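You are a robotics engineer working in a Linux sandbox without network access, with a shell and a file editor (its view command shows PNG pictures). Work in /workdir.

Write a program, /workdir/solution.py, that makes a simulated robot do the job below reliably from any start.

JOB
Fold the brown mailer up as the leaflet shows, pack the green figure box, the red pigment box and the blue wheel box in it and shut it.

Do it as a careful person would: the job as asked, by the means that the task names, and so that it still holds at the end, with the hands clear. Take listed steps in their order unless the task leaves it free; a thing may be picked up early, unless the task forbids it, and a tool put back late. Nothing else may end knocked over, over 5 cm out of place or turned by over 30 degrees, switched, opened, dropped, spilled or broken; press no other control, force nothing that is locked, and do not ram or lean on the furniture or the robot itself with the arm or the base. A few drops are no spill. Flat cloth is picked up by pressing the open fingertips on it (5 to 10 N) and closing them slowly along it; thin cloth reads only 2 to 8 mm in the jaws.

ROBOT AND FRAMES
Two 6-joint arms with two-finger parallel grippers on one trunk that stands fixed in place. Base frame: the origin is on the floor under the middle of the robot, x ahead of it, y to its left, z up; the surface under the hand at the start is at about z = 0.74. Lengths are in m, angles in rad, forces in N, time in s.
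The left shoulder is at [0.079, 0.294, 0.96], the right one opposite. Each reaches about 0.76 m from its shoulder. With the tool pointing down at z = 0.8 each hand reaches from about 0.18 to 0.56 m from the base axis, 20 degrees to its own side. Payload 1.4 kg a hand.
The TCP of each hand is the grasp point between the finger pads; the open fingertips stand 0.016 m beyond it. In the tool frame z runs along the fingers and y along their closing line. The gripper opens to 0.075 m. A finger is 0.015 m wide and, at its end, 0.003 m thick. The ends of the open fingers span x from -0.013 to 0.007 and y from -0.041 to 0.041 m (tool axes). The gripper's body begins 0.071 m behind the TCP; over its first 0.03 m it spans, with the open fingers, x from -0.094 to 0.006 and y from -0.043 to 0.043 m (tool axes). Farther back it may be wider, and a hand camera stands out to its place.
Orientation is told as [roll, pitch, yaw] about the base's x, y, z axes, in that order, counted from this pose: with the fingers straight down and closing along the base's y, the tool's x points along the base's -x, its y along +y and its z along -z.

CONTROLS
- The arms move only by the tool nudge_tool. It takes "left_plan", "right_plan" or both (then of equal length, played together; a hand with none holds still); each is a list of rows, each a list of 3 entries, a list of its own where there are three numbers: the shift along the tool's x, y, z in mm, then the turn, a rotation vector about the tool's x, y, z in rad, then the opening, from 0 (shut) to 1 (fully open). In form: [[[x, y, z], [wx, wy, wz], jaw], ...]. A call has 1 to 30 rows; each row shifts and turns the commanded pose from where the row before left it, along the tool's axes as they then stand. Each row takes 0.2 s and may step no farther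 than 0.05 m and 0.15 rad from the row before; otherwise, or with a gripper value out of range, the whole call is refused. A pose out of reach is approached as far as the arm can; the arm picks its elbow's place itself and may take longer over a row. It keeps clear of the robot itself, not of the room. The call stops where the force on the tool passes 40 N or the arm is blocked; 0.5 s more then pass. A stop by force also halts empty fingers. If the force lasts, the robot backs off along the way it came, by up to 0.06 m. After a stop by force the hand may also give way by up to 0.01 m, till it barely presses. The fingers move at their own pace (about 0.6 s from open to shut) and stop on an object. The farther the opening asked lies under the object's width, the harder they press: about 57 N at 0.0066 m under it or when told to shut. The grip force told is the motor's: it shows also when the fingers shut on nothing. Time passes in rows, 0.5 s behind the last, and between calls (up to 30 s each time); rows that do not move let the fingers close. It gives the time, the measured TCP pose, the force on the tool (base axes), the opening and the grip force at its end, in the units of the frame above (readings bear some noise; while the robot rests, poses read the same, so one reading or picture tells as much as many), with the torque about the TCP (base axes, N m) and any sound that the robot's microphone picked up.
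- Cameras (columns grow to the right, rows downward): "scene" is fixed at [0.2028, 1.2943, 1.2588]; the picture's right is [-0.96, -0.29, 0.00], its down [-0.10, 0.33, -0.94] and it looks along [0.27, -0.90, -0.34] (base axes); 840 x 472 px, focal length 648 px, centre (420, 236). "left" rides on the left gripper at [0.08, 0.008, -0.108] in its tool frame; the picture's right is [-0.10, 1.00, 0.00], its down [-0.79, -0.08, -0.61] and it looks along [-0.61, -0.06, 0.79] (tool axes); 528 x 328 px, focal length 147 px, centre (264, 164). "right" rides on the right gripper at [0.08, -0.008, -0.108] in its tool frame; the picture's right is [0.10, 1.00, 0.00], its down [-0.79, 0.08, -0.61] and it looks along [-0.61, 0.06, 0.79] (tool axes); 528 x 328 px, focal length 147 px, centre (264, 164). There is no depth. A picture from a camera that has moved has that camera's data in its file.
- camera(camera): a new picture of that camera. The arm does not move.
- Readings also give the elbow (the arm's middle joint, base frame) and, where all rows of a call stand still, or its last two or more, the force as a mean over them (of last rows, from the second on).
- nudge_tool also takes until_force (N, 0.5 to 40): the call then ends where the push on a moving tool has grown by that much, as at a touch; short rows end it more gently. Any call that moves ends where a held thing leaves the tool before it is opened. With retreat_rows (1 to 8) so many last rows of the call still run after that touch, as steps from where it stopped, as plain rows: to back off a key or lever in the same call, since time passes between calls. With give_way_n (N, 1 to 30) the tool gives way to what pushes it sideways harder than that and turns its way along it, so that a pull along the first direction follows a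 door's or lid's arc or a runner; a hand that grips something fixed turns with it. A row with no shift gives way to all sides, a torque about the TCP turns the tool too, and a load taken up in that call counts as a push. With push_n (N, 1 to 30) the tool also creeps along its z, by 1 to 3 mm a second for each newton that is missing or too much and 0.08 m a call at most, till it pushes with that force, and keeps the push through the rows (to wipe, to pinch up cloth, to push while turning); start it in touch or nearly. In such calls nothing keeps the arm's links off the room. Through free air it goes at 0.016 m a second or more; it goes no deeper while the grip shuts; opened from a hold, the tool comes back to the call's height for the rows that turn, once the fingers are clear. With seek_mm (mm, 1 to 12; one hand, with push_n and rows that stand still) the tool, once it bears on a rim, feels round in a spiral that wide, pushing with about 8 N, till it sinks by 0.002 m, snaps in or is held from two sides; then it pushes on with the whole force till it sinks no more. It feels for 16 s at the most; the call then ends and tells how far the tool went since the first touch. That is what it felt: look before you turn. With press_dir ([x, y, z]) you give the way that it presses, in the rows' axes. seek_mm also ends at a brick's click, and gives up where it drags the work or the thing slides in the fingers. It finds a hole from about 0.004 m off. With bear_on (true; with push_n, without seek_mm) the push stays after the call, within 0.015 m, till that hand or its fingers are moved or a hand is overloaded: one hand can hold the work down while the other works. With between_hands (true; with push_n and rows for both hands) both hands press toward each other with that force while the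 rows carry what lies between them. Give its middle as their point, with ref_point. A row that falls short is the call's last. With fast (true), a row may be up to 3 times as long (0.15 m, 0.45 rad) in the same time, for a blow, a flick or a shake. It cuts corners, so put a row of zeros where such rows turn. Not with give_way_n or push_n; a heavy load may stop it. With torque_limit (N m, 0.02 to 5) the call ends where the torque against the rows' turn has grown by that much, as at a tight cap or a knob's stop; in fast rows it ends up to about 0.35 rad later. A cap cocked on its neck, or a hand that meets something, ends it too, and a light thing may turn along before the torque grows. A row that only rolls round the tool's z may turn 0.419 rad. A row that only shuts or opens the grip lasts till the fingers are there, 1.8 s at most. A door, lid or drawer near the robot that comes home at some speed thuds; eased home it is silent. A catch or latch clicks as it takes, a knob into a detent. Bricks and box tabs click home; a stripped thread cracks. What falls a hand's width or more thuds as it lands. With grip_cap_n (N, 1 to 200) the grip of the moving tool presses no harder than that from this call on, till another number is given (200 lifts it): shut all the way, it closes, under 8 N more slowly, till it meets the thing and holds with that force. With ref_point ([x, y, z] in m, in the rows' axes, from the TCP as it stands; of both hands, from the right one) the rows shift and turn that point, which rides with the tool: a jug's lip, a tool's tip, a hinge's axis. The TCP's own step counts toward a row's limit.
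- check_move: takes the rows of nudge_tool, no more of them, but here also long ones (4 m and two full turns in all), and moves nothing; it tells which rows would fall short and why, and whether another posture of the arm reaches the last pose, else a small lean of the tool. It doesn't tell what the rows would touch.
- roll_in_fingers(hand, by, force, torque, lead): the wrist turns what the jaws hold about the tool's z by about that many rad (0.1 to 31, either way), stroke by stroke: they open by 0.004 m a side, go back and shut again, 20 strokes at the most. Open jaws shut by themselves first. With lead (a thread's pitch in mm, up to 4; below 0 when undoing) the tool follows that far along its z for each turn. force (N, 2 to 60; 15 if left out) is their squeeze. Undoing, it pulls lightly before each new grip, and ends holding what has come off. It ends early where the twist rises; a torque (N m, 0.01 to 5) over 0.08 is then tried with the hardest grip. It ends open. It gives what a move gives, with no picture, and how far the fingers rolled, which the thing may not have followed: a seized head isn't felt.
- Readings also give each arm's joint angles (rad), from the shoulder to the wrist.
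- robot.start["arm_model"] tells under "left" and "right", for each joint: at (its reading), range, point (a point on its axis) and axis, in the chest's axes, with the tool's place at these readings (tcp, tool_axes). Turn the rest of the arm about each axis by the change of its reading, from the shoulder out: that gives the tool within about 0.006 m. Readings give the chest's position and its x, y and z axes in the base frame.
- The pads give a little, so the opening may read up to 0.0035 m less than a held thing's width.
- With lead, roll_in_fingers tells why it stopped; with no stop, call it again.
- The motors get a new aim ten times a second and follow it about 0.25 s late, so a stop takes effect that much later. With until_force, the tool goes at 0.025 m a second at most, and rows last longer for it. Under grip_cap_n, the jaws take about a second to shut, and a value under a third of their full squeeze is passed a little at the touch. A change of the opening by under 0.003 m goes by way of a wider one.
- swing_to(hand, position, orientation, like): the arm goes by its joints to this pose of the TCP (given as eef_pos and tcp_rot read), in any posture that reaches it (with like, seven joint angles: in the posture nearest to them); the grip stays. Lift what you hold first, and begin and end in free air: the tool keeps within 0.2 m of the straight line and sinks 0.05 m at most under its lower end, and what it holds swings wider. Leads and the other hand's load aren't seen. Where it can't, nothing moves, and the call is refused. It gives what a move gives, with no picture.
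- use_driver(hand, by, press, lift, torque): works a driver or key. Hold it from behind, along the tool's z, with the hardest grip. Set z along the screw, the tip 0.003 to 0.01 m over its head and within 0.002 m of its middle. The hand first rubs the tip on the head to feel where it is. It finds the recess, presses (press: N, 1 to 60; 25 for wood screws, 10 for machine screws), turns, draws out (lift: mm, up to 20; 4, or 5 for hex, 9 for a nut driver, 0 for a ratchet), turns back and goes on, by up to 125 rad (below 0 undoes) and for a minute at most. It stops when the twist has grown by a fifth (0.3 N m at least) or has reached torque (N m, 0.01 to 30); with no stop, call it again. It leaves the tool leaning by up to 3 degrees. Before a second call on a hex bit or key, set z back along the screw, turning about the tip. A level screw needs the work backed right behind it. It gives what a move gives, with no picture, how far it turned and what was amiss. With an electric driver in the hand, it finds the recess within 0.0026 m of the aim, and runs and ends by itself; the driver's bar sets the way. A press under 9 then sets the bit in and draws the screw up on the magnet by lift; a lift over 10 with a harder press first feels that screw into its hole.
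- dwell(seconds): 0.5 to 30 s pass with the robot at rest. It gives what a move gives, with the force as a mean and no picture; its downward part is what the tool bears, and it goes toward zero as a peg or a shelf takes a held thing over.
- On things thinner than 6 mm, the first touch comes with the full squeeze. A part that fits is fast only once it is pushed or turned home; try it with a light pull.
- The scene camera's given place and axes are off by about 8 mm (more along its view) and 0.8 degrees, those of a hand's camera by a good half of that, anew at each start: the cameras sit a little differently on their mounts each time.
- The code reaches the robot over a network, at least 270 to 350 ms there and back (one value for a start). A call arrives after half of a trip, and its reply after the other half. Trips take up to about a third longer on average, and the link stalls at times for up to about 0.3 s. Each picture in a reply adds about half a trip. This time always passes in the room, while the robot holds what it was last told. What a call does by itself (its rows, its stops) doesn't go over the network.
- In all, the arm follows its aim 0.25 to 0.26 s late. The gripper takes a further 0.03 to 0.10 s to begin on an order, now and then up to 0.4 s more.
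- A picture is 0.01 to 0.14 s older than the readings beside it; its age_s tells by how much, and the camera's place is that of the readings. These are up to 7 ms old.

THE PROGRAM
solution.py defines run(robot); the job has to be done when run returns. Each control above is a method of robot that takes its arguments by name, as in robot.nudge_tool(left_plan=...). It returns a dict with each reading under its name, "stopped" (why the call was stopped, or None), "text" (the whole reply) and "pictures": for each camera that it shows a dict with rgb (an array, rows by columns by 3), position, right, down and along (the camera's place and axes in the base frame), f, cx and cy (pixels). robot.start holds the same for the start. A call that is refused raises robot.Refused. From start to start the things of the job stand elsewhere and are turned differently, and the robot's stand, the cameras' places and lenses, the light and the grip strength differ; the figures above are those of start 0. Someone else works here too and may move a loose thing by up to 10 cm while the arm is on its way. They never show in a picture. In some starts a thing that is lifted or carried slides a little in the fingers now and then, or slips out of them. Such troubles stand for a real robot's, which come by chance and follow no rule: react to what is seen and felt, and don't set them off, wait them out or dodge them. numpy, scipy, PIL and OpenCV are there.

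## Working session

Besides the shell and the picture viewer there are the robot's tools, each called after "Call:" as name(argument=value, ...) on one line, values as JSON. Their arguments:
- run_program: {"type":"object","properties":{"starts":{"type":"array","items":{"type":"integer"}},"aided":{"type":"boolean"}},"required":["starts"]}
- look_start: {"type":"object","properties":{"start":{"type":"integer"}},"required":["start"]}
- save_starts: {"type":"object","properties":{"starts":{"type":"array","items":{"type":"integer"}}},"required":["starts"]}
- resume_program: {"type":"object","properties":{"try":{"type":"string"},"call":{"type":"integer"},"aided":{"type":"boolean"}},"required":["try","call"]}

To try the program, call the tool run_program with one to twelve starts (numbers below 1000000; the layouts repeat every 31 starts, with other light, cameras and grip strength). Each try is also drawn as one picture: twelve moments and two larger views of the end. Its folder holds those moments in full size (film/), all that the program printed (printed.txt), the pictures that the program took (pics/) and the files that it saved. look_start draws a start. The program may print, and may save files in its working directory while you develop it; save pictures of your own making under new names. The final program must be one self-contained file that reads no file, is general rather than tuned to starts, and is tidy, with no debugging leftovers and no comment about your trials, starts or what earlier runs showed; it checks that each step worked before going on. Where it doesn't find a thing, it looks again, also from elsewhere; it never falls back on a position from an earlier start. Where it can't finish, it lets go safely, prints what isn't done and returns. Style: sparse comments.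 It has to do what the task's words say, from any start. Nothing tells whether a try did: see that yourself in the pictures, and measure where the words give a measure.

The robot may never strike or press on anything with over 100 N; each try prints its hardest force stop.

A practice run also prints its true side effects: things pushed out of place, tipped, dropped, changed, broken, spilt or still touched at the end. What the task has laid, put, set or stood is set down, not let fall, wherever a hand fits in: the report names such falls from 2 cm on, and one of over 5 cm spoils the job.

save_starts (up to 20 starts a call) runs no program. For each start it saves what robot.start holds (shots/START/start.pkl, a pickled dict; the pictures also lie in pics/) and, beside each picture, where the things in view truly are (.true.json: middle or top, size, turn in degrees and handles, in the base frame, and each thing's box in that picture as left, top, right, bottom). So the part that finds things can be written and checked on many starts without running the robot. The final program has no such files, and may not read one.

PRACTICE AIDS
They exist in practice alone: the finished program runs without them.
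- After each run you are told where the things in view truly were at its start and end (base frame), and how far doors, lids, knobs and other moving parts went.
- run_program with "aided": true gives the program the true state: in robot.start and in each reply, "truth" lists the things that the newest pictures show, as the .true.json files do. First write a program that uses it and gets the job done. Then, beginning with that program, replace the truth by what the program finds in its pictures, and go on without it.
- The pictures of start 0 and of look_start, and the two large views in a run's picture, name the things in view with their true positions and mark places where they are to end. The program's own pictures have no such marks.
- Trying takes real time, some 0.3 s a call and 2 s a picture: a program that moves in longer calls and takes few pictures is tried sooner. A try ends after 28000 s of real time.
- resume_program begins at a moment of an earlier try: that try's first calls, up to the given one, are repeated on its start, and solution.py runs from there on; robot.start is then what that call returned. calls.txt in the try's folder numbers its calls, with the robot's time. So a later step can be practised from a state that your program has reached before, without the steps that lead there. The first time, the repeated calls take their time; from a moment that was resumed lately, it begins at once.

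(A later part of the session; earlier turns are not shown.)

```bash
cd /workdir && cat src/card.py src/body.py src/rig.py
```

```text
def mirrored(points):
    return points + [(-u, v) for u, v in reversed(points)]


def blank_panels():
    """name: (parent, a point on the crease, direction away from it, outline); flat, in mm, u right, v to the lid."""
    panels = {
        "base": (None, (0, 0), (0, 1), mirrored([(103.2, -61.5), (103.2, 61.5)])),
        "front wall": ("base", (0, -61.5), (0, -1), mirrored([(99.8, -134.3), (99.8, -61.5)])),
        "back wall": ("base", (0, 61.5), (0, 1), mirrored([(99.8, 61.5), (99.8, 134.3)])),
        "lid": ("back wall", (0, 134.3), (0, 1), mirrored([(92.5, 134.3), (92.5, 254.1)])),
        "tuck flap": ("lid", (0, 254.1), (0, 1), mirrored([(87, 254.1), (87, 302), (82, 315), (69, 320.6)])),
    }
    ear = [(0, 3), (52, 3), (57, 7), (57, 54), (31, 67.5), (0, 70)]
    wing = [(0, 2), (15, 5), (32, 15), (50, 34), (64, 53), (64, 89), (0, 113)]
    for side in HANDS:
        s = -SIDE[side]
        for name, parent, crease, outline in (
                ("front ear", "front wall", 99.8, [(a, -61.5 - b) for a, b in reversed(ear)]),
                ("back ear", "back wall", 99.8, [(a, 61.5 + b) for a, b in ear]),
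                ("lid wing", "lid", 92.5, [(a, 134.3 + b) for a, b in wing]),
                ("outer wall", "base", 103.2, [(0, -62), (73, -62), (73, 62), (0, 62)]),
                ("wall top", side + " outer wall", 176.2, [(0, -58), (6.8, -58), (6.8, 58), (0, 58)]),
                ("inner wall", side + " wall top", 183.0, [(0, -58), (70.6, -55), (70.6, 55), (0, 58)])):
            points = [(s * (crease + a), b) for a, b in outline]
            panels[f"{side} {name}"] = (parent, (s * crease, 0), (s, 0), points[::int(s)])
    return panels


def half_planes(outline):
    corners = np.array(outline, float)
    edges = np.roll(corners, -1, 0) - corners
    normals = edges[:, ::-1] * (1, -1) / np.linalg.norm(edges, axis=1)[:, None]
    return normals, (normals * corners).sum(1)


def beyond(panel, flat):
    """How far flat points (mm) lie outside a panel's outline."""
    normals, limits = BOUNDS[panel]
    return (flat @ normals.T - limits).max(-1)


TABLE = 0.74
PANELS = blank_panels()
BOUNDS = [half_planes(panel[3]) for panel in PANELS.values()]
CREASE_POINT = np.array([(*panel[1], 0) for panel in PANELS.values()]) / 1000
CREASE_AXIS = np.array([(dv, -du, 0) for _, _, (du, dv), _ in PANELS.values()], float)


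class Mailer:
    """Where the mailer's base lies and how far each crease is folded (degrees)."""

    def __init__(self, origin, axes, angles=()):
        self.origin, self.axes, self.angles = origin, axes, dict(angles)

    @classmethod
    def at(cls, x, y, yaw, angles=()):
        return cls(vec(x, y, TABLE), rot("z", yaw), angles)

    @property
    def place(self):
        return vec(*self.origin[:2], np.degrees(np.arctan2(self.axes[1, 0], self.axes[0, 0])))

    def folded(self, angles):
        return Mailer(self.origin, self.axes, {**self.angles, **angles})

    def tilted(self, axis, degrees, about):
        axes = self.axes @ rot(axis, degrees)
        return Mailer(self.point(*about) - axes @ vec(*about) / 1000, axes, self.angles)

    def point(self, u, v, z):
        return self.origin + self.axes @ vec(u, v, z) / 1000

    def frames(self):
        """Offsets and rotations that carry the flat blank's points onto the middle of each panel's card."""
        found = {"base": (self.point(0, 0, 1.5), self.axes)}
        for name, (parent, (u, v), (du, dv), _) in list(PANELS.items())[1:]:
            p, R = found[name] = found[parent]
            angle = self.angles.get(name, 0.0)
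            if angle:
                turned = R @ (rot("x", dv * angle) if dv else rot("y", -du * angle))
                found[name] = p + (R - turned) @ vec(u, v, 0) / 1000, turned
        return tuple(np.array(part) for part in zip(*found.values()))

    def frame(self, panel):
        return tuple(part[list(PANELS).index(panel)] for part in self.frames())

    def on(self, panel, u, v, above=0.0):
        p, R = self.frame(panel)
        return p + R @ vec(u, v, above) / 1000


TIP = vec(0, 0, 0.016)
NONE = np.zeros(3)
TRUNK_FRONT = 0.145


class Pose(NamedTuple):
    """Fingertip position, tool axes, opening, and the force and moment that the hand is to exert."""
    tip: np.ndarray
    R: np.ndarray
    jaw: float = 0.0
    force: np.ndarray = NONE
    moment: np.ndarray = NONE

    @classmethod
    def of(cls, hand, q, jaw):
        p, R, _, _ = forward_kinematics(hand, q)
        return cls(p + R @ TIP, R, jaw)

    def joints(self, hand):
        return inverse_kinematics(hand, self.tip - self.R @ TIP, self.R)[0]

    def margin(self, hand):
        return inverse_kinematics(hand, self.tip - self.R @ TIP, self.R)[1]

    def but(self, **changes):
        return self._replace(**changes)

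    def raised(self, mm):
        return Pose(self.tip + vec(0, 0, mm / 1000), self.R, self.jaw)

    def backed(self, mm):
        return Pose(self.tip - self.R[:, 2] * mm / 1000, self.R, self.jaw)

    def by_finger(self, side):
        """Puts the tip of the finger that lies toward this side where the point between the tips was."""
        return self.but(tip=self.tip - self.R[:, 1] * np.sign(self.R[:, 1] @ side) * 0.0375 * self.jaw)

    def toward(self, other, share):
        blend = Pose(*(a + (b - a) * share for a, b in zip(self, other)))
        return blend.but(R=self.R @ turn(turn_between(self.R, other.R) * share))


def loft(*sections):
    """Points on the skin of a body given in mm by sections (z, x from, x to, y from, y to) in tool axes."""
    rings = []
    for a, b in zip(sections, sections[1:]):
        for z, x0, x1, y0, y1 in np.linspace(a, b, abs(b[0] - a[0]) // 10 + 2):
            xs, ys = (np.linspace(lo, hi, int((hi - lo) / 16) + 2) for lo, hi in ((x0, x1), (y0, y1)))
            rings += [(x, y, z) for x in xs for y in ys if x in (x0, x1) or y in (y0, y1)]
    return np.array(rings) / 1000


FINGER = [loft((0, -5, 6, 0, 2), (-25, -27, 6, 0, 7.5), (-54, -56, 6, 0, 19)),
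          loft((-54, -56, 6, 0, 19), (-66, -92, 6, 0, 23), (-75, -92, 6, 0, 23))]
PALM = loft((-75, -94, 6, -43, 43), (-100, -94, 6, -43, 43))
CAMERA = [loft((-125, -15, 80, -10, 10), (-135, -15, 80, -10, 10)), loft((-118, 72, 102, -19, 19), (-148, 72, 102, -19, 19))]


def arm_parts(hand, pose):
    """The arm as convex parts: points and the radius round them. The camera's two parts come last."""
    _, _, joints, axes = forward_kinematics(hand, pose.joints(hand))
    fingers = [(part + (0, 0.0375 * pose.jaw, 0)) * (1, s, 1) for part in FINGER for s in (1, -1)]
    links = [(joints[4], joints[4] + pose.R[:, 2] * 0.06, 0.031), (joints[3], joints[4], 0.036),
             (joints[4], joints[4] + SIDE[hand] * axes[4] * 0.065, 0.036), (joints[2], joints[3], 0.042)]
    return ([(np.linspace(a, b, 7), radius) for a, b, radius in links]
            + [(pose.tip + part @ pose.R.T, 0.0) for part in fingers + [PALM] + CAMERA])


def arm_points(hand, pose):
    parts = arm_parts(hand, pose)
    return np.vstack([points for points, _ in parts]), np.concatenate([[radius] * len(points) for points, radius in parts])


def clearances(hand, pose, mailer, other=None):
    """Distances in mm from the arm to table, trunk, every raised panel and the other arm."""
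    points, radii = arm_points(hand, pose)
    found = {"table": (points[:, 2] - radii).min() - TABLE,
             "trunk": (np.maximum(points[:, 0] - TRUNK_FRONT, points[:, 2] - 0.92) - radii).min() + 0.01}
    for i, (name, p, R) in enumerate(zip(PANELS, *mailer.frames())):
        if abs(R[2, 2]) < 0.997 or p[2] > TABLE + 0.015:
            local = (points - p) @ R
            found[name] = (np.hypot(np.maximum(beyond(i, local[:, :2] * 1000), 0) / 1000, local[:, 2]) - radii).min()
    if other is not None:
        found["other arm"] = (cdist(points[::2], other[0][::2]) - radii[::2, None] - other[1][::2]).min() - 0.02
    return {name: distance * 1000 for name, distance in found.items()}


STIFFNESS = vec(80, 80, 80, 13, 13, 13)
PLAY = vec(0.003, 0.012, 0.007, 0.006, 0.006, 0.0045)
FLEX = vec(0, 0.0007, 0.0018, 0.006, 0, 0)
OTHER = {"left": "right", "right": "left"}
REST = {hand: Pose(vec(0.36, 0.04 + 0.26 * SIDE[hand], 0.98), rot("z", -35 * SIDE[hand]) @ DOWN) for hand in HANDS}


class Trouble(Exception):
    """A step did not go as planned."""


def weight_torques(hand, q):
    p, R, joints, axes = forward_kinematics(hand, q)
    masses = [(1.3, (joints[1] + joints[2]) / 2, 2), (1.0, (joints[2] + joints[3]) / 2, 3),
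              (0.45, joints[4] + SIDE[hand] * axes[4] * 0.05, 4), (0.4, joints[4], 5),
              (0.6, joints[4] + R[:, 2] * 0.075, 6), (0.08, p + R @ vec(0.06, 0, -0.11), 6)]
    return sum(-9.8 * mass * np.cross(axes, at - joints)[:, 2] * (np.arange(6) < count) for mass, at, count in masses)


class Arm:
    """One arm's aim, its last command and the offsets of its joints."""

    def __init__(self, hand):
        self.hand, self.offsets, self.play, self.torques = hand, np.zeros(6), np.zeros(6), np.zeros(6)
        self.q = self.gap = self.felt = self.aim = self.command = None

    def read(self, reply):
        R = Rot.from_euler("xyz", reply[self.hand + "_tcp_rot"]).as_matrix() @ DOWN
        self.q = inverse_kinematics(self.hand, vec(*reply[self.hand + "_eef_pos"]), R)[0]
        self.gap, self.felt = reply[self.hand + "_finger_gap"], vec(*reply[self.hand + "_wrist_force"])

    def skew(self, q):
        """True joint angles less the readings."""
        return self.offsets + FLEX * (weight_torques(self.hand, q) - self.torques)

    @property
    def pose(self):
        return Pose.of(self.hand, self.q + self.skew(self.q), min(self.gap / 0.075, 1.0))

    def recalibrate(self, offsets):
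        self.aim = Pose.of(self.hand, self.aim.joints(self.hand) + offsets - self.offsets, self.aim.jaw)
        self.offsets = offsets

    def relax(self):
        self.torques, self.play = np.zeros(6), np.zeros(6)
        self.aim = self.pose.but(jaw=self.aim.jaw) if self.aim else self.pose
        self.command = forward_kinematics(self.hand, self.q)[:2]

    def row_to(self, pose):
        """The row that takes the soft joints to this pose and lets them exert its load."""
        q = pose.joints(self.hand)
        _, _, joints, axes = forward_kinematics(self.hand, q)
        self.torques = np.cross(axes, pose.tip - joints) @ pose.force + axes @ pose.moment
        self.play = np.clip(self.play + 2 * (q - self.aim.joints(self.hand)), -PLAY, PLAY)
        (p, R), self.aim = self.command, pose
        self.command = forward_kinematics(self.hand, q - self.skew(q) + self.play + self.torques / STIFFNESS)[:2]
        return [((self.command[0] - p) @ R * 1000).tolist(), turn_between(R, self.command[1]).tolist(), float(np.clip(pose.jaw, 0, 1))]


def rows_between(a, b, step):
    load = np.linalg.norm(b.force - a.force) / 60 + np.linalg.norm(b.moment - a.moment) / 13
    return int(max(np.linalg.norm(b.tip - a.tip) * 1000 / step, (np.linalg.norm(turn_between(a.R, b.R)) + 2 * load) / 0.115)) + 1


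class Rig:
    """Both arms, moved in true coordinates."""

    def __init__(self, robot):
        self.robot, self.arms = robot, {hand: Arm(hand) for hand in HANDS}
        self.read(robot.start)
        for arm in self.arms.values():
            arm.relax()

    def read(self, reply):
        self.sound = str(reply.get("sound") or "")
        for arm in self.arms.values():
            arm.read(reply)

    def anchor(self, hand):
        """Gives the present command as an absolute one, since rows are only relative. Needs free air."""
        p, R = self.arms[hand].command
        self.read(self.robot.swing_to(hand=hand, position=p.tolist(), orientation=Rot.from_matrix(R @ DOWN).as_euler("xyz").tolist()))

    def move(self, goals, step=30, **options):
        """Takes each named hand through its poses, in step with the other, by at most step mm a row."""
        goals = {hand: poses if isinstance(poses, list) else [poses] for hand, poses in goals.items()}
        paths = {hand: [self.arms[hand].aim] for hand in goals}
        for i in range(max(map(len, goals.values()))):
            legs = {hand: (paths[hand][-1], poses[min(i, len(poses) - 1)]) for hand, poses in goals.items()}
            count = max(rows_between(a, b, step) for a, b in legs.values())
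            for hand, (a, b) in legs.items():
                paths[hand] += [a.toward(b, (k + 1) / count) for k in range(count)]
        for hand, path in paths.items():
            if min(pose.margin(hand) for pose in path[1:]) < min(0.03, path[0].margin(hand) - 0.01):
                raise Trouble(f"a pose is out of the {hand} arm's reach")
        for i in range(1, max(map(len, paths.values())), 30):
            plans = {hand + "_plan": [self.arms[hand].row_to(pose) for pose in path[i:i + 30]] for hand, path in paths.items()}
            reply = self.robot.nudge_tool(**plans, **options)
            self.read(reply)
            if reply["stopped"] or "out of reach" in reply["text"]:
                for arm in self.arms.values():
                    arm.relax()
                raise Trouble(reply["stopped"] or "an arm fell short")

    def travel(self, hand, goal, mailer):
        """Goes to the goal by the roomiest of a few ways round the mailer and the other arm."""
        start, other = self.arms[hand].aim.raised(0), arm_points(OTHER[hand], self.arms[OTHER[hand]].aim)

        def room(pose):
            found = clearances(hand, pose, mailer, other)
            return min(found["table"] - 18, *found.values()) if pose.margin(hand) > 0.04 else -1000

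        def by_joints(stops):
            path = []
            for a, b in zip(stops, stops[1:]):
                qa, qb = a.joints(hand), b.joints(hand)
                shares = np.linspace(0, 1, int(max(rows_between(a, b, 24), np.abs(qb - qa).max() / 0.1) * 1.1) + 2)[1:]
                path += [Pose.of(hand, qa + (qb - qa) * k, a.jaw + (b.jaw - a.jaw) * k) for k in shares]
            return path

        needed, best = min(20, room(start) - 2, room(goal) - 2), (-np.inf, [goal])
        for stops in ([], [start.backed(40), goal.backed(40)], [start.raised(50), goal.raised(50)],
                      [start.raised(110), goal.raised(110)], [start.backed(90), goal.backed(90)],
                      [start.backed(70), REST[hand], goal.backed(70)], [start.raised(90), REST[hand], goal.raised(90)]):
            if best[0] < needed and all(pose.margin(hand) > 0.04 for pose in stops + [goal]):
                path = by_joints([start] + stops + [goal])
                best = max(best, (min(map(room, path)), path), key=lambda way: way[0])
        self.move({hand: best[1]}, step=42)
```

```bash
cd /workdir && cat src/track.py src/fold.py src/dev.py
```

```text
ARM_SPREAD = np.repeat([0.012, 0.03, 0.004, 0.007], 3)
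CAMERA_SLOTS = {"left": slice(0, 12), "right": slice(12, 24), "scene": slice(24, 30)}
MAILER_SLOTS, CREASE_SLOTS = slice(30, 36), slice(36, 36 + len(PANELS))
VIEW_SLACK = np.repeat([0.001, 0.003], 3)


def moved_by(crease):
    return [crease] + [name for child, panel in PANELS.items() if panel[0] == crease for name in moved_by(child)]


MOVED = np.array([[name in moved_by(crease) and crease != "base" for crease in PANELS] for name in PANELS])


class Cell(Rig):
    """The arms, the cameras' errors and the mailer, estimated together from the card's edges in the pictures."""

    def __init__(self, robot):
        super().__init__(robot)
        self.mailer, self.errors, self.support = None, np.zeros(30), 0.0
        self.covariance = np.diag(np.r_[ARM_SPREAD, ARM_SPREAD, [0.01] * 3, [0.015] * 3, [1] * 6] ** 2)

    def picture(self, name):
        view = View(name, self.robot.camera(camera=name)["pictures"][name])
        if name in HANDS:
            arm = self.arms[name]
            view.mount(arm.q, arm.skew(arm.q) - arm.offsets)
        view.correct(self.errors[CAMERA_SLOTS[name]])
        for hand, arm in self.arms.items():
            view.hide_arm(hand, arm.pose)
        view.balance()
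        return view

    def expect(self, mailer, mm=5, degrees=3, tilt=0.01):
        """Takes this as the mailer's state, give or take so much."""
        self.mailer = mailer
        self.covariance[MAILER_SLOTS], self.covariance[:, MAILER_SLOTS] = 0, 0
        spread = np.r_[vec(mm, mm, tilt * 2) / 1000, np.radians([tilt, tilt, degrees])]
        self.covariance[MAILER_SLOTS, MAILER_SLOTS] = np.diag(spread ** 2)

    def fit(self, views, reaches, give=0.01, learn=False):
        """Refines the mailer's pose and its creases (by about give degrees), and with learn the cameras' errors too."""
        start = self.mailer
        spread = np.r_[[np.radians(give)] * len(PANELS), np.tile(VIEW_SLACK, len(views))]
        prior = block_diag(np.linalg.inv(self.covariance), np.diag(spread ** -2))
        slack = [slice(CREASE_SLOTS.stop + 6 * i, CREASE_SLOTS.stop + 6 * i + 6) for i in range(len(views))]
        x, frames = np.zeros(len(prior)), start.frames()
        for view in views:
            view.correct(self.errors[CAMERA_SLOTS[view.name]])
        for reach in reaches:
            matches = [match_edges(view, frames, reach) for view in views]
            for _ in range(3):
                normal, slope, good = prior.copy(), prior @ x, []
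                pivots = carry(frames, np.arange(len(PANELS)), CREASE_POINT)
                hinges = np.einsum("nij,nj->ni", frames[1], CREASE_AXIS)
                for view, own, (panels, flat, pixels, out, weight) in zip(views, slack, matches):
                    points = carry(frames, panels, flat)
                    miss, pull = ((view.project(points) - pixels) * out).sum(1), view.gradient(points, out)
                    J = np.zeros((len(points), len(x)))
                    J[:, own] = -np.hstack([pull, np.cross(points - view.p, pull)])
                    J[:, CAMERA_SLOTS[view.name]] = J[:, own] @ view.sensitivity
                    J[:, MAILER_SLOTS] = np.hstack([pull, np.cross(points - self.mailer.origin, pull)])
                    J[:, CREASE_SLOTS] = (np.cross(points, pull) @ hinges.T + pull @ np.cross(pivots, hinges).T) * MOVED[panels]
                    good += list((weight > 0) & (np.abs(miss) < 1.5))
                    weight = weight / (1 + (4 * miss / reach) ** 2) * (3 / reach) ** 2
                    normal += J.T @ (J * weight[:, None])
                    slope += J.T @ (weight * miss)
                x = x - np.linalg.solve(normal, slope)
                angles = {name: start.angles.get(name, 0) + np.degrees(d) for name, d in zip(PANELS, x[CREASE_SLOTS])}
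                self.mailer = Mailer(start.origin + x[30:33], turn(x[33:36]) @ start.axes, angles)
                frames = self.mailer.frames()
                for view, own in zip(views, slack):
                    view.correct((self.errors + x[:30])[CAMERA_SLOTS[view.name]], x[own])
        self.support = sum(good) / (len(good) + 10)
        if learn and self.support > 0.6:
            self.errors, self.covariance = self.errors + x[:30], np.linalg.inv(normal)[:36, :36]
            for hand, arm in self.arms.items():
                arm.recalibrate(self.errors[CAMERA_SLOTS[hand]][:6])
        elif learn:
            self.mailer = start
        return self.support

    def scan(self, views, crease, low, high):
        options = [self.mailer.folded({crease: angle}) for angle in np.arange(low, high + 1, 3)]
        self.mailer = max(options, key=lambda mailer: agreement(views, mailer))

    def observe(self, cameras, creases=(), mm=5, degrees=3, tilt=0.01):
        """Measures the mailer anew; creases gives the ranges of those that may have moved far."""
        views = [self.picture(name) for name in cameras]
        self.expect(self.mailer, mm, degrees, tilt)
        self.fit(views, (20, 12, 8, 5) if mm > 8 else (8, 5), give=3)
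        for crease in creases:
            self.scan(views, crease, *creases[crease])
        self.fit(views, (5, 3, 3), give=5)
        return self.mailer


HANDOVER, STATION = vec(0.44, 0.035, -126), vec(0.45, 0.025, -93)


def attitude(mailer, hand, out=0, forward=0, roll=0):
    """Fingers down, the hand leaning out to its own side and pointing forward to the lid by so many degrees."""
    return mailer.axes @ rot("y", -SIDE[hand] * out) @ rot("x", forward) @ rot("z", 90 - SIDE[hand] * roll) @ DOWN


def finger(mailer, hand, w, v, z, out=0, forward=0, roll=0, jaw=0.0, force=NONE):
    """A pose in the mailer's axes (mm, degrees); w and out count toward the hand's own side."""
    s, R = SIDE[hand], attitude(mailer, hand, out, forward, roll)
    return within_reach(hand, Pose(mailer.point(-s * w, v, z), R, jaw, mailer.axes @ (vec(*force) * (-s, 1, 1))))


def pinch(mailer, hand, panel, w, v, heading, flip, jaw=0.0, above=0.0):
    """Fingers on both faces of a panel; heading 0 points inward, 90 toward the lid's end of the flat blank."""
    s, (c, n) = SIDE[hand], cos_sin(heading)
    z, x = vec(s * c, n, 0), flip * vec(-s * n, c, 0)
    return Pose(mailer.on(panel, -s * w, v, above), mailer.frame(panel)[1] @ np.column_stack([x, np.cross(z, x), z]), jaw)


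def hold_down(cell, hand, pose, push=14):
    cell.travel(hand, pose.raised(22), cell.mailer)
    cell.move({hand: [pose, pose.but(force=vec(0, 0, -push / 2))]}, step=6)
    missing = np.clip(push - cell.arms[hand].felt[2], 0, push)
    cell.move({hand: pose.but(force=vec(0, 0, -push / 2 - 0.8 * missing))})


def lift_off(cell, hand, mm=30):
    pose = cell.arms[hand].aim
    cell.move({hand: [pose.raised(0), pose.raised(mm)]}, step=10)


def raise_wing(cell):
    """Presses a fingertip against the edge of the right lid wing and lifts it by friction, to get a handle."""
    hold_down(cell, "left", finger(cell.mailer, "left", 66, 175, 5, 28, 25), 12)

    def on_arc(radius, angle, lean, inward=0.0, upward=0.0):
        c, s = cos_sin(angle)
        return finger(cell.mailer, "right", 92.5 + radius * c, 207, radius * s, -lean, 12,
                      force=(-inward * c - upward * s, 0, upward * c - inward * s))

    def engage(radius, lean, push):
        return [on_arc(radius, 0, lean), on_arc(radius, 0, lean, 0, -3), on_arc(66, 0, lean, 1.5, -3), on_arc(66, 0, lean, push, -3)]

    cell.travel("right", on_arc(76, 0, 6).raised(30), cell.mailer)
    cell.observe(["right"])
    if cell.mailer.angles["right lid wing"] < 10:
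        cell.move({"right": engage(76, 6, 6.5)}, step=4)
        cell.move({"right": [on_arc(66, angle, 6 + 0.6 * angle, 5.5, 1.8) for angle in range(0, 51, 10)]
                   + [on_arc(85, 45, 25), on_arc(90, 15, 0)]}, step=14)
    cell.move({"right": engage(80, -8, 5)}, step=5)
    cell.move({"right": [on_arc(60, angle, -8 + 0.3 * angle, 3 - angle / 25, 1.8) for angle in range(0, 76, 15)]
               + [on_arc(65, 30, 0), on_arc(95, 25, 0)]}, step=12)
    lift_off(cell, "left")
    cell.mailer = cell.mailer.folded({"right lid wing": 35})
    cell.observe(["right", "scene"], {"right lid wing": (0, 70)})


def fold_back_wall(cell):
    """Holds the lid by its wing and bends the back wall well past upright, so that it springs back to upright."""
    mailer = cell.mailer
    hold_down(cell, "left", finger(mailer, "left", -45, -38, 5, 20, 28, 70), 13)

    def grip(wall, lid, wing, heading=-35, **details):
        state = mailer.folded({"back wall": wall, "lid": lid, "right lid wing": wing})
        return pinch(state, "right", "right lid wing", 124, 198, heading, -1, **details)

    def bend(wall, lid, wing, push, twist):
        return grip(wall, lid, wing).but(force=mailer.axes @ rot("x", wall)[:, 2] * push, moment=mailer.axes[:, 0] * twist)

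    wing = mailer.angles["right lid wing"]
    near = grip(0, 0, wing, 0, jaw=0.45)
    cell.travel("right", near.backed(55), mailer)
    cell.move({"right": [near.backed(12), grip(0, 0, 50, -20, jaw=0.25), grip(3, 0, 56, jaw=0.15)] + [grip(3, 0, 56)] * 3}, step=8)
    if cell.arms["right"].gap < 0.0005:
        raise Trouble("the lid wing is not in the jaws")
    cell.move({"right": [bend(*stage) for stage in (
        (20, 0, 45, 2, 0), (50, 0, 25, 2, -0.1), (90, 0, 0, 2.5, -0.12), (105, -15, -12, 7, -0.65), (120, -30, -15, 7, -0.6),
        (135, -45, -15, 7, -0.55), (150, -60, -15, 7, -0.45), (160, -72, -15, 7, -0.35), (140, -62, -10, 5, -0.3),
        (110, -50, 0, 3, -0.2), (86, -40, 12, 0, 0))]}, step=12)
    cell.mailer = mailer.folded({"back wall": 86, "lid": -40, "right lid wing": 12})


def front_grip(mailer, hand, jaw=0.0, flip=1):
    return pinch(mailer, hand, "front wall", 55, -104, 62, flip, jaw)


def close_on(cell, hand, pose, depth=50):
    """Slides the open jaws over a panel and shuts them."""
    cell.travel(hand, pose.but(jaw=0.5).backed(depth), cell.mailer)
    cell.move({hand: [pose.but(jaw=0.4)] + [pose] * 4}, step=10)
    if not 0.0008 < cell.arms[hand].gap < 0.005:
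        raise Trouble(f"the {hand} hand has no hold of the card")


def release(cell, hand, depth=55):
    pose = cell.arms[hand].aim.raised(0).but(jaw=0.45)
    cell.move({hand: [pose, pose, pose.backed(depth)]}, step=12)


def carry_to(cell, hand, panel, states, push=0.0):
    """Moves the panel that the hand holds as it moves through these states of the mailer."""
    (p, R), pose = cell.mailer.frame(panel), cell.arms[hand].aim
    poses = [Pose(q + S @ R.T @ (pose.tip - p), S @ R.T @ pose.R) for q, S in (state.frame(panel) for state in states)]
    cell.move({hand: [pose.but(force=vec(0, 0, -push)) for pose in poses]}, step=14)
    cell.mailer = states[-1]


def fold_front_wall(cell):
    """The right hand, still on the wing, tips the blank back so that the left can take the front wall and bend it up."""
    def tipped(place, tilt, wall=0):
        return Mailer.at(*place, cell.mailer.angles).folded({"front wall": wall}).tilted("x", -tilt, (0, 61.5, 0))

    lift_off(cell, "left", 60)
    rest(cell, ["left"])
    carry_to(cell, "right", "right lid wing", [tipped(HANDOVER, 28)])
    cell.travel("left", front_grip(cell.mailer, "left", 0.5, -1).backed(55).raised(45), cell.mailer)
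    cell.observe(["left", "scene"], {"left back ear": (-45, 10), "right back ear": (-45, 10)}, mm=10, degrees=5, tilt=5)
    close_on(cell, "left", front_grip(cell.mailer, "left", flip=-1))
    release(cell, "right")
    rest(cell, ["right"])
    carry_to(cell, "left", "front wall", [tipped(HANDOVER, 26, 10), tipped(STATION, 22, 22), tipped(STATION, 0, 55)])
    carry_to(cell, "left", "front wall", [tipped(STATION, 0, wall) for wall in (60, 85, 112, 85, 62)], push=5)
    release(cell, "left")


def hold_front(cell, hand):
    """Takes the front wall, stands it upright and sets the mailer at the station."""
    cell.travel(hand, front_grip(cell.mailer, hand, 0.5).backed(70), cell.mailer)
    cell.observe([hand, "scene"], {"front wall": (35, 95)}, mm=10, degrees=5)
    close_on(cell, hand, front_grip(cell.mailer, hand))
    there = Mailer.at(*STATION, cell.mailer.angles)
    if np.abs((cell.mailer.place - STATION) / (0.01, 0.01, 4)).max() > 1:
        carry_to(cell, hand, "front wall", [state.tilted("x", -3, (0, 100, 0)) for state in (cell.mailer, there)])
    carry_to(cell, hand, "front wall", [there, there.folded({"front wall": 92})], push=6)


def ear_stroke(mailer, hand, wall):
    """The fingertip's way from behind an ear until the ear nearly lies on its wall."""
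    ear, s, d = f"{hand} {wall} ear", SIDE[hand], 1 if wall == "back" else -1
    poses = []
    for angle in np.linspace(mailer.angles[ear] - 22, 166, 11):
        share, state = np.clip(angle / 166, 0, 1), mailer.folded({ear: angle})
        R = attitude(mailer, hand, *((55 - 28 * share, 30, 55 * share) if d > 0 else (20, 8, 0)))
        poses.append(within_reach(hand, Pose(state.on(ear, -s * 145, d * 101, -5), R, force=state.frame(ear)[1][:, 2] * 2 * share)))
    return poses


def fold_ears(cell, hand):
    for wall in ("back", "front"):
        ear = f"{hand} {wall} ear"
        cell.travel(hand, finger(cell.mailer, hand, 170, 0, 130, 25, 10), cell.mailer)
        cell.observe([hand, "scene"], {f"{hand} back ear": (-50, 120), f"{hand} front ear": (-20, 120)})
        stroke = ear_stroke(cell.mailer, hand, wall)
        cell.travel(hand, stroke[0].backed(50), cell.mailer)
        cell.move({hand: stroke + [stroke[-1].raised(0), stroke[-2].backed(55)]}, step=10)
        cell.mailer = cell.mailer.folded({ear: 90})


def side_stroke(mailer, hand):
    """The open hand's way: the inner finger lifts the side wall and rolls it in, the outer one backs it."""
    s, poses = SIDE[hand], []
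    for outer, bend, reach, out, forward, gap in (
            (5, 0, 55, 55, 0, 30), (30, 0, 55, 55, 0, 45), (60, 0, 55, 55, 5, 70), (88, 0, 52, 50, 10, 75),
            (90, 30, 50, 45, 15, 75), (90, 60, 48, 35, 20, 75), (90, 90, 45, 24, 25, 72), (90, 120, 45, 12, 28, 52),
            (90, 145, 45, 4, 28, 35), (90, 165, 45, 0, 28, 20), (90, 180, 45, 0, 28, 9)):
        state = mailer.folded({f"{hand} outer wall": outer, f"{hand} wall top": bend / 2, f"{hand} inner wall": bend / 2})
        R = attitude(mailer, hand, out, forward)
        poses.append(Pose(state.on(f"{hand} inner wall", -s * (183 + reach), 6, -2), R, gap / 75).by_finger(s * mailer.axes[:, 0]))
    return poses


def roll_side(cell, hand):
    holder, s = OTHER[hand], SIDE[hand]
    cell.travel(hand, finger(cell.mailer, hand, 170, 0, 130, 25, 10), cell.mailer)
    mailer = cell.observe([hand, "scene"], {f"{hand} back ear": (30, 130), f"{hand} front ear": (30, 130)})
    stroke = side_stroke(mailer, hand)
    carry_to(cell, holder, "front wall", [mailer.tilted("y", 8 * s, (103 * s, 0, 0))])
    cell.travel(hand, stroke[0].but(tip=stroke[0].tip + mailer.axes @ (-0.035 * s, 0, 0.012)), cell.mailer)
    cell.move({hand: [stroke[0], stroke[0].toward(stroke[1], 0.7)]}, step=10)
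    carry_to(cell, holder, "front wall", [mailer], push=6)
    cell.move({hand: stroke[1:] + [stroke[-1].but(jaw=0.0)] * 3 + [stroke[-1].but(jaw=0.4)] * 3}, step=10)


import pickle, sys, time, traceback, base64
def fm(a,n=0): return ','.join(f'{x:.{n}f}' for x in a)
def short(n): return ''.join(w[0] for w in n.split())
class Spy:
    def __init__(s,robot):
        s.robot=robot;s.start=robot.start;s.Refused=robot.Refused;s.n=RESUME[0] if RESUME else 0;s.T={};s.at=dict.fromkeys(PANELS,-9);s.out=open('log.txt','w');s.marks={};s.views=[];s.calls=[];s.note(s.start);s.dry='hq' in robot.__dict__;s.cell=None;s.last={};s.quiet=0
    def note(s,r):
        s.seen=[]
        for t in r.get('truth') or []: n=t['name'].replace('brown mailer ','');s.T[n]=t;s.at[n]=s.n;s.seen.append(n)
        s.t=r.get('t',getattr(s,'t',0))
    def say(s,*a): print(*a,file=s.out,flush=True)
    def truth(s):
        if s.dry: b=s.robot.d.body('brown mailer');R=b.xmat.reshape(3,3).copy();return Mailer(b.xpos-R[:,2]*.0014,R,{n:t['now'] for n,t in s.T.items() if 'now' in t})
        m=s.T.get('brown mailer');return m and Mailer.at(*m['centre'][:2],m['yaw'],{n:t['now'] for n,t in s.T.items() if 'now' in t})
    def changes(s):
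        m=s.T.get('brown mailer');o=[]
        if not m: return ''
        now={short(n):vec(t['now']) for n,t in s.T.items() if 'now' in t};now['M']=vec(*vec(*m['centre'][:2])*1000,m['yaw'],m['tilt'])
            if np.abs(v-s.last.get(k,0)).max()>1.9: s.last[k]=v;o.append(k+':'+fm(v))
        return ' '.join(o)
    def __getattr__(s,k):
        def call(**kw):
            r=getattr(s.robot,k)(**kw);s.n+=1;s.note(r)
            if k!='camera':
                s.calls.append((s.n,{k:v for k,v in r.items() if k!='pictures'},{h:tuple(a.aim) for h,a in s.cell.arms.items()}))
                for l in r['text'].split('\n'):
                    if not l.startswith(('t:','left_','right_','chest','left joints','right joints','stops so far')) and 'as was asked' not in l: s.say(' TXT',l[:200])
            return r
        return call
def say(*a): spy.say(*a)
def mark(name):
    c=spy.cell;M=c.mailer
    st=dict(cell={k:v for k,v in c.__dict__.items() if k not in('robot','arms','mailer')},M=M and (M.origin,M.axes,M.angles),arms={h:{**a.__dict__,'aim':tuple(a.aim)} for h,a in c.arms.items()},T=spy.T)
    spy.marks[name]=(spy.n,pickle.dumps(st));say('==',name,spy.n,f't{spy.t}')
    if spy.dry: pickle.dump((spy.robot.state(),spy.marks[name]),open(name+'.mark','wb'))
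def where():
    f=sys._getframe(2)
    while f.f_code.co_name in('travel','rest','move'): f=f.f_back
    return f.f_code.co_name[:12]
_move=Rig.move
def move(c,goals,*a,**k):
    tr=sys._getframe(1).f_code.co_name=='travel'
    if SPLIT and not tr and where() in SPLIT and any(isinstance(g,list) for g in goals.values()):
        G={h:g if isinstance(g,list) else [g] for h,g in goals.items()}
        for i in range(max(map(len,G.values()))): move(c,{h:g[min(i,len(g)-1)] for h,g in G.items()},*a,**k)
        return
    try: _move(c,goals,*a,**k)
    finally:
        ch=spy.changes();M=c.mailer
        if M and (ch or not tr and not spy.quiet):
            say(where(),*[f"{h[0].upper()}{fm((a.pose.tip-M.origin)@M.axes*1000)} e{fm((a.pose.tip-a.aim.tip)@M.axes*1000)} F{fm(a.felt@M.axes)}"+(f" g{a.gap*1000:.2g}" if a.gap>.0003 else '') for h,a in c.arms.items() if h in goals],ch)
Rig.move=move
_picture=Cell.picture
def picture(c,name):
    if spy.dry: spy.camera(camera=name);return None
    v=_picture(c,name);M=c.mailer
    spy.views.append(dict(n=spy.n,fn=where(),T=dict(spy.T),seen=spy.seen,errors=c.errors,cov=c.covariance.copy(),M=M and (M.origin,M.axes,M.angles),v={**{k:x for k,x in v.__dict__.items() if k not in('log','hidden')}},arms={h:tuple(a.pose) for h,a in c.arms.items()}));return v
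Cell.picture=picture
def dry_patches():
    G=globals()
    def fit(c,*a,**k): c.mailer=spy.truth();c.support=1;return 1
    Cell.fit=fit;Cell.scan=lambda *a,**k:None;G['find_blank']=lambda v:spy.truth();G['find_box']=lambda v,n,floor=0:vec(*spy.T[n]['centre'][:2],spy.T[n]['yaw'])
def check(c):
    T=spy.truth()
    if T and not spy.dry: say(' est-true',fm((c.mailer.place-T.place)*[1e3,1e3,1],1),*[f'{short(n)}{c.mailer.angles.get(n,0)-a:+.0f}' for n,a in T.angles.items() if abs(c.mailer.angles.get(n,0)-a)>3 and spy.at[n]>spy.n-3],f's{c.support:.2f}')
_observe=Cell.observe;CHEAT=1
def observe(c,cams,*a,**k):
    _observe(c,cams,*a,**k);check(c)
    if not spy.dry: spy.views[-1]['obs']=(len(cams),a,k,where())
    if CHEAT and spy.truth(): c.mailer=c.mailer.folded({n:x for n,x in spy.truth().angles.items() if abs(x-c.mailer.angles.get(n,0))>8 and spy.at[n]>spy.n-len(cams)})
    return c.mailer
Cell.observe=observe
job=globals().get('run')
def run(robot):
    global spy
    spy=Spy(robot);c=spy.cell=Cell(spy)
    if spy.dry: dry_patches()
    st=getattr(robot,'botstate',None) if spy.dry else RESUME and base64.b64decode(RESUME[1])
    if st:
        st=pickle.loads(st);c.mailer=st['M'] and Mailer(*st['M']);spy.T={**st['T'],**spy.T};c.__dict__.update(st['cell'])
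        for h,a in st['arms'].items(): c.arms[h].__dict__.update({**a,'aim':Pose(*a['aim'])})
    elif spy.dry: c.mailer=spy.truth()
    say('start',spy.changes())
    try: main(c)
    except (Trouble,robot.Refused) as e: say('TROUBLE',str(e)[:150],[f.name+':'+str(f.lineno) for f in traceback.extract_tb(e.__traceback__)][1:-2])
    except Exception: say(traceback.format_exc()[-900:])
    mark('end');pickle.dump(spy.marks,open('marks.pkl','wb'))
    if not spy.dry: pickle.dump(spy.views,open('views.pkl','wb'));pickle.dump(spy.calls,open('calls.pkl','wb'))
```

```bash
cd /workdir && ./lg 40 039; ./lg 30 040; cat src/see.py | head -150
```

```text
# runs/039_start21
start M:380,30,-124,0
hold_down L-66,175,7 e-0,0,2 F-3,-2,8 
hold_down L-67,176,7 e-1,1,2 F-1,-2,9 
 est-true -0.0,1.2,0.5 bw-3 l+3 s0.89
raise_wing R155,204,-0 e-4,-3,-0 F7,-1,3 
raise_wing R179,207,24 e-1,-0,1 F-1,2,-1 rlw:11
raise_wing R153,204,-0 e-5,-3,-0 F5,-1,2 rlw:9
raise_wing R178,206,40 e-1,-1,-0 F-1,1,-1 rlw:34
lift_off L-66,173,38 e1,-0,3 F0,3,-1 
 est-true -0.2,0.9,0.9 s0.73
== w 172 t388.8
hold_down L46,-39,9 e1,-1,4 F0,-4,16 
hold_down L46,-39,9 e1,-1,4 F-1,-3,15 
fold_back_wa R128,197,26 e-1,-1,1 F-0,1,0 g34 
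fold_back_wa R114,196,25 e1,-2,-1 F2,-2,1 g19 rlw:40
fold_back_wa R112,195,35 e2,-2,-0 F1,-2,-0 g11 rlw:52
fold_back_wa R110,195,35 e-0,-1,0 F-0,-1,-1 g2.1 rlw:56
fold_back_wa R110,195,35 e-0,-1,0 F-0,-1,-1 g2.1 
fold_back_wa R110,195,35 e-0,-1,0 F0,-1,-0 g2.1 
fold_back_wa R114,183,69 e-1,1,0 F-1,2,-1 g2.1 fw:2 bw:12 l:4 rlw:45 M:381,29,-123,2
fold_back_wa R120,144,116 e-1,5,1 F1,4,-1 g2.1 bw:36 l:9 rlw:27 M:381,30,-123,4
fold_back_wa R124,64,140 e-0,2,2 F-0,2,-1 g2.1 bw:87 l:4 rlw:3 M:382,31,-121,1
fold_back_wa R122,49,137 e-1,0,2 F3,5,5 g2.1 bw:105 l:-15 rlw:-8
fold_back_wa R122,32,129 e-1,-1,1 F1,5,4 g2.1 bw:122 l:-31 rlw:-12
fold_back_wa R123,18,118 e-0,0,1 F2,4,8 g2.1 bw:136 rbe:-3 l:-46
fold_back_wa R123,11,109 e-0,4,8 F13,4,18 g2.1 bw:145 rbe:-20 l:-54
fold_back_wa R123,8,99 e-0,4,9 F13,4,19 g2.1 bw:154 rbe:-50 l:-65
fold_back_wa R123,22,108 e-0,-2,-2 F2,2,3 g2.1 bw:144 rbe:-30 rlw:-8
fold_back_wa R124,62,123 e0,-6,-2 F-1,1,1 g2.1 bw:117 l:-57 rlw:2
fold_back_wa R125,102,124 e1,-2,0 F0,0,1 g2.1 bw:91 l:-45 rlw:11
== end 194 t428.0
# runs/040_start21
start bw:91 rbe:-30 l:-45 rlw:11 M:383,30,-122,0
lift_off L44,-38,67 e-1,0,2 F1,0,-1 bw:83 l:-37 M:378,35,-123,0
carry_to R94,196,90 e-1,-2,1 F1,-2,0 g2.1 bw:62 rbe:-16 M:438,42,-126,9
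 est-true 14.0,-6.1,1.7 bw+25 rbe+7 l-6 s0.77
TROUBLE the left hand has no hold of the card ['main:1201']
== end 202 t450.2


BALL = np.array([unit((x, y, z)) for x in (-1, 0, 1) for y in (-1, 0, 1) for z in (-1, 0, 1) if x or y or z])


class View:
    """A picture with the camera's pose; R's columns are the picture's right, down and along."""

    def __init__(self, name, picture):
        self.name, self.rgb = name, picture["rgb"]
        self.given = vec(*picture["position"]), np.column_stack([picture[k] for k in ("right", "down", "along")])
        self.p, self.R = self.given
        self.q, self.sensitivity = None, np.eye(6)
        self.f, self.centre = picture["f"], vec(picture["cx"], picture["cy"]) - 0.5
        self.log = np.log(cv2.GaussianBlur(self.rgb.astype(np.float32), (0, 0), 0.6) + 6)
        self.hidden = np.zeros(self.rgb.shape[:2], np.uint8)

    def mount(self, q, flex):
        p, R, _, _ = forward_kinematics(self.name, q)
        self.q, self.given = q + flex, ((self.p - p) @ R, R.T @ self.R)

    def correct(self, errors, slack=np.zeros(6)):
        """Places the camera for these errors of its joints and its mount."""
        p, R = self.given[0] + errors[-6:-3], turn(errors[-3:]) @ self.given[1]
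        if self.q is not None:
            tcp, tool, joints, axes = forward_kinematics(self.name, self.q + errors[:6])
            p, R = tcp + tool @ p, tool @ R
            self.sensitivity = np.hstack([np.hstack([np.cross(axes, p - joints), axes]).T, block_diag(tool, tool)])
        self.p, self.R = p + slack[:3], turn(slack[3:]) @ R

    def gradient(self, points, directions):
        """How each point's pixel moves along its direction as the point moves."""
        local = (points - self.p) @ self.R
        deeper = -(directions * local[:, :2]).sum(1) / local[:, 2]
        return np.column_stack([directions, deeper]) * self.f / local[:, 2:] @ self.R.T

    def project(self, points):
        local = (points - self.p) @ self.R
        return self.centre + self.f * local[..., :2] / np.maximum(local[..., 2:], 1e-4)

    def sample(self, image, pixels, outside=0.0):
        if not len(pixels):
            return np.zeros(pixels.shape[:-1] + image.shape[2:])
        flat = np.clip(pixels, -9, 4000).astype(np.float32).reshape(len(pixels), -1, 2)
        values = cv2.remap(image, flat, None, cv2.INTER_LINEAR, borderValue=[outside] * 3)
        return values.reshape(pixels.shape[:-1] + image.shape[2:])

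    def hide_arm(self, hand, pose):
        own = hand == self.name
        for points, radius in arm_parts(hand, pose)[:-2 if own else None]:
            skin = (points[:, None] + BALL * (radius + (0.003 if own else 0.009))).reshape(-1, 3)
            skin = skin[(skin - self.p) @ self.R[:, 2] > 0.01]
            if len(skin):
                cv2.fillConvexPoly(self.hidden, cv2.convexHull(self.project(skin).astype(np.int32)), 1)

    def balance(self):
        """Takes out the colour cast: the table is the least red of the large bright areas under the hands."""
        grid = np.stack(np.meshgrid(np.arange(0.2, 0.8, 0.01), np.arange(-0.45, 0.55, 0.01), [TABLE]), -1).reshape(-1, 3)
        pixels = self.project(grid)
        colours = self.sample(cv2.blur(self.log, (5, 5)), pixels)[self.sample(self.hidden, pixels, 1) == 0]
        if len(colours) < 50:
            colours = self.log[::8, ::8].reshape(-1, 3)
        colours = colours[colours[:, 1] > np.percentile(colours[:, 1], 90) - 0.8]
        warmth = colours[:, 0] - colours[:, 2]
        self.log = self.log - np.median(colours[warmth < np.percentile(warmth, 10) + 0.12], axis=0).astype(np.float32)


def cardness(colour):
    """1 for the card's brown, 0 for table, wall, robot and boxes; takes balanced log colours."""
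    red, yellow = colour[..., 0] - colour[..., 1], colour[..., 1] - colour[..., 2]
    return np.clip(np.minimum.reduce([(red - 0.08) / 0.07, (0.52 - red) / 0.1, (yellow - 0.08) / 0.08,
                                      (colour[..., 0] + 1.9) / 0.3]), 0, 1)


def outline_samples():
    """Points along every panel's edges: panel number, flat point, outward normal, panel across a crease or -1."""
    rows = []
    for i, (_, _, _, outline) in enumerate(PANELS.values()):
        corners = np.array(outline, float)
        for a, b in zip(corners, np.roll(corners, -1, 0)):
            count = int(np.linalg.norm(b - a) / 7)
            normal = unit([b[1] - a[1], a[0] - b[0]])
            for k in range(count):
                point = a + (b - a) * (k + 0.5) / count
                notch, tab = point[1] < -130 and abs(point[0]) < 16, abs(point[0]) > 253 and 16 < abs(point[1]) < 48
                if not notch and not tab:
                    across = [j for j in range(len(PANELS)) if beyond(j, point + normal * 0.3) < 0]
                    rows.append((i, *point, *normal, across[0] if across else -1))
    rows = np.array(rows)
    pad = ((0, 0), (0, 1))
    return rows[:, 0].astype(int), np.pad(rows[:, 1:3], pad) / 1000, np.pad(rows[:, 3:5], pad), rows[:, 5].astype(int)


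EDGE_PANEL, EDGE_POINT, EDGE_NORMAL, EDGE_ACROSS = outline_samples()


def first_hit(frames, eye, points):
    """For rays from the eye through the points: the share of the way at which each meets card, and which panel."""
    nearest, which = np.full(len(points), np.inf), np.full(len(points), -1)
    for i, (p, R) in enumerate(zip(*frames)):
        start, ray = (eye - p) @ R, (points - eye) @ R
        share = (np.sign(start[2]) * 0.0015 - start[2]) / (ray[:, 2] + 1e-12)
        hit = (share > 0) & (share < nearest) & (beyond(i, (start[:2] + ray[:, :2] * share[:, None]) * 1000) < 0.3)
        nearest[hit], which[hit] = share[hit], i
    return nearest, which


def carry(frames, panels, flat):
    return frames[0][panels] + np.einsum("nij,nj->ni", frames[1][panels], flat)


def visible_edges(view, frames):
    """Edge samples that the view should show: panel, flat point, pixel, outward normal, whether no card lies behind."""
    normals = frames[1][EDGE_PANEL, :, 2]
    sight = view.p - carry(frames, EDGE_PANEL, EDGE_POINT)
    facing = (sight * normals).sum(1) / np.linalg.norm(sight, axis=1)
    flat = EDGE_POINT + np.outer(np.sign(facing), (0, 0, 0.0015))
    points = carry(frames, EDGE_PANEL, flat)
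    pixels = view.project(points)
    along = view.project(carry(frames, EDGE_PANEL, flat + np.cross(EDGE_NORMAL, (0, 0, 0.001)))) - pixels
    inward = view.project(carry(frames, EDGE_PANEL, flat - EDGE_NORMAL * 0.001)) - pixels
    out = along[:, ::-1] * (1, -1) / (np.linalg.norm(along, axis=1)[:, None] + 1e-9)
    out *= -np.sign((out * inward).sum(1))[:, None]
    bent = (EDGE_ACROSS < 0) | ((normals * frames[1][EDGE_ACROSS, :, 2]).sum(1) < 0.8)
    keep = bent & (np.abs(facing) > 0.15) & (first_hit(frames, view.p, points)[0] > 0.985)
    for shift in (-4, 4):
        keep &= view.sample(view.hidden, pixels + out * shift, 1) == 0
    rays = np.column_stack([(pixels + out * 3 - view.centre)[keep] / view.f, np.ones(keep.sum())]) @ view.R.T
    alone = first_hit(frames, view.p, view.p + rays)[1] < 0
    return EDGE_PANEL[keep], flat[keep], pixels[keep], out[keep], alone


def edge_profiles(view, pixels, out, alone, reach):
    """How much each place within reach pixels across a predicted edge looks like the end of a card face."""
    steps = np.arange(-reach - 3, reach + 3.1, 0.5)
    line = pixels[:, None] + out[:, None] * steps[:, None]
    colour = np.mean([view.sample(view.log, line + (out[:, ::-1] * (k, -k))[:, None]) for k in (-1.5, 0, 1.5)], axis=0)
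    card = cardness(colour)
    change = np.exp(colour[:, 8:-4] / 2) - np.exp(colour[:, 4:-8] / 2)
    strength = np.linalg.norm(change, axis=2) + 3 * np.linalg.norm(change - change.mean(2, keepdims=True), axis=2)
    inside, outside = (card[:, :-12] + card[:, 2:-10]) / 2, (card[:, 12:] + card[:, 10:-2]) / 2
    free = view.sample(view.hidden, line, 1) == 0
    score = strength / (strength + 0.15) * inside * (1 - 0.8 * outside * alone[:, None])
    return steps[6:-6], score * free[:, 12:] * free[:, :-12]


def match_edges(view, frames, reach):
    """Pairs model edge samples with edges in the picture: panel, flat point, pixel, normal, weight."""
    panels, flat, pixels, out, alone = visible_edges(view, frames)
    if reach > 8:
```

View /workdir/start0/pics/000_scene.png

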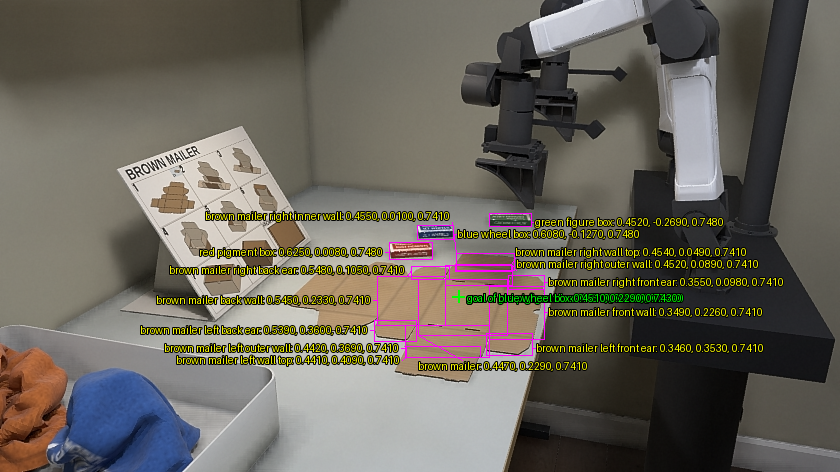

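```bash
cd /workdir && ./x 'c.mailer=c.mailer.folded(spy.truth().angles)
def A(): spy.camera(camera="scene");say("t",spy.t,{short(n):round(a,1) for n,a in spy.truth().angles.items() if abs(a)>2})
A();release(c,"right");A()
for s in (2,10,30): spy.dwell(seconds=s);A()
mark("r")' -r 039_start21:end
```

```text
resume 039_start21 194
```

Call:
resume_program(try="039_start21", call=194, aided=true)

```text
start 21: the program ran to its end; ended at 478 s after 9 calls; force stops 0; side effects: mailer is still touched; picture: runs/041_start21/film.png
truly, at the start (base frame, m): brown mailer middle [0.433, 0.253, 0.741], turned -86.0 degrees; green figure box middle [0.36, -0.09, 0.748], turned -18.0 degrees; brown mailer inside top [0.437, 0.253, 0.743], turned -86.0 degrees; red pigment box middle [0.724, -0.081, 0.748], turned 67.0 degrees; blue wheel box middle [0.598, -0.004, 0.748], turned -85.0 degrees; brown mailer front wall middle [0.335, 0.246, 0.741], turned to 0.0 degrees (shut 90.0, open 0.0); brown mailer left front ear middle [0.327, 0.373, 0.741], turned to -0.0 degrees (shut 90.0, open 0.0); brown mailer right front ear middle [0.346, 0.118, 0.741], turned to -0.0 degrees (shut 90.0, open 0.0); brown mailer left outer wall middle [0.423, 0.392, 0.741], turned to 0.0 degrees (shut 90.0, open 0.0); brown mailer right outer wall middle [0.443, 0.113, 0.741], turned to 0.0 degrees (shut 90.0, open 0.0); brown mailer left wall top middle [0.42, 0.432, 0.741], turned to 0.0 degrees (shut 90.0, open 0.0); brown mailer back wall middle [0.531, 0.26, 0.741], turned to -0.0 degrees (shut 90.0, open 0.0); brown mailer right wall top middle [0.446, 0.073, 0.741], turned to 0.0 degrees (shut 90.0, open 0.0); brown mailer right inner wall middle [0.449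, 0.034, 0.741], turned to 0.0 degrees (shut 90.0, open 0.0); brown mailer left inner wall middle [0.417, 0.471, 0.741], turned to 0.0 degrees (shut 90.0, open 0.0); brown mailer left back ear middle [0.52, 0.387, 0.741], turned to 0.0 degrees (shut 90.0, open 0.0)
truly, at the end (base frame, m): brown mailer middle [0.384, 0.029, 0.742], turned -122.0 degrees; green figure box middle [0.351, -0.327, 0.748], turned 0.0 degrees; brown mailer inside top [0.387, 0.027, 0.743], turned -122.0 degrees; red pigment box middle [0.57, -0.326, 0.748], turned 0.0 degrees; blue wheel box middle [0.459, -0.326, 0.748], turned -2.0 degrees; brown mailer front wall middle [0.301, 0.082, 0.742], turned to 1.2 degrees (shut 90.0, open 0.0); brown mailer right lid wing middle [0.417, -0.132, 0.859], turned to 9.7 degrees (shut 90.0, open 0.0); brown mailer right front ear middle [0.234, -0.027, 0.742], turned to 0.1 degrees (shut 90.0, open 0.0); brown mailer right outer wall middle [0.309, -0.089, 0.742], turned to 0.0 degrees (shut 90.0, open 0.0); brown mailer back wall middle [0.441, -0.007, 0.778], turned to 79.5 degrees (shut 90.0, open 0.0); brown mailer right wall top middle [0.288, -0.123, 0.742], turned to -0.0 degrees (shut 90.0, open 0.0); brown mailer right back ear middle [0.386, -0.119, 0.774], turned to -29.6 degrees (shut 90.0, open 0.0); brown mailer left front ear middle [0.37, 0.189, 0.742], turned to 0.0 degrees (shut 90.0, open 0.0); brown mailer right inner wall middle [0.267, -0.156, 0.741], turned to -0.0 degrees (shut 90.0, open 0.0); brown mailer left outer wall middle [0.458, 0.148, 0.742], turned to -0.0 degrees (shut 90.0, open 0.0); brown mailer lid middle [0.483, -0.033, 0.855], turned to -35.0 degrees (shut 90.0, open 0.0)
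truly, parts that move: brown mailer front wall turns from 90 (shut) to 0 (open) degrees: 0 at the start, 0 to 1.3 on the way, 1.2 at the end; brown mailer left front ear turns from 90 (shut) to 0 (open) degrees: -0 at the start, -0 to 0.1 on the way, 0 at the end; brown mailer right front ear turns from 90 (shut) to 0 (open) degrees: -0 at the start, -0 to 0.1 on the way, 0.1 at the end; brown mailer left outer wall turns from 90 (shut) to 0 (open) degrees: 0 at the start, 0 to 0 on the way, -0 at the end; brown mailer right outer wall turns from 90 (shut) to 0 (open) degrees: 0 at the start, 0 to 0 on the way, 0 at the end; brown mailer left wall top turns from 90 (shut) to 0 (open) degrees: 0 at the start, 0 to 0 on the way, 0 at the end; brown mailer back wall turns from 90 (shut) to 0 (open) degrees: -0 at the start, -0 to 91.3 on the way, 79.5 at the end; brown mailer right wall top turns from 90 (shut) to 0 (open) degrees: 0 at the start, 0 to 0 on the way, -0 at the end
```

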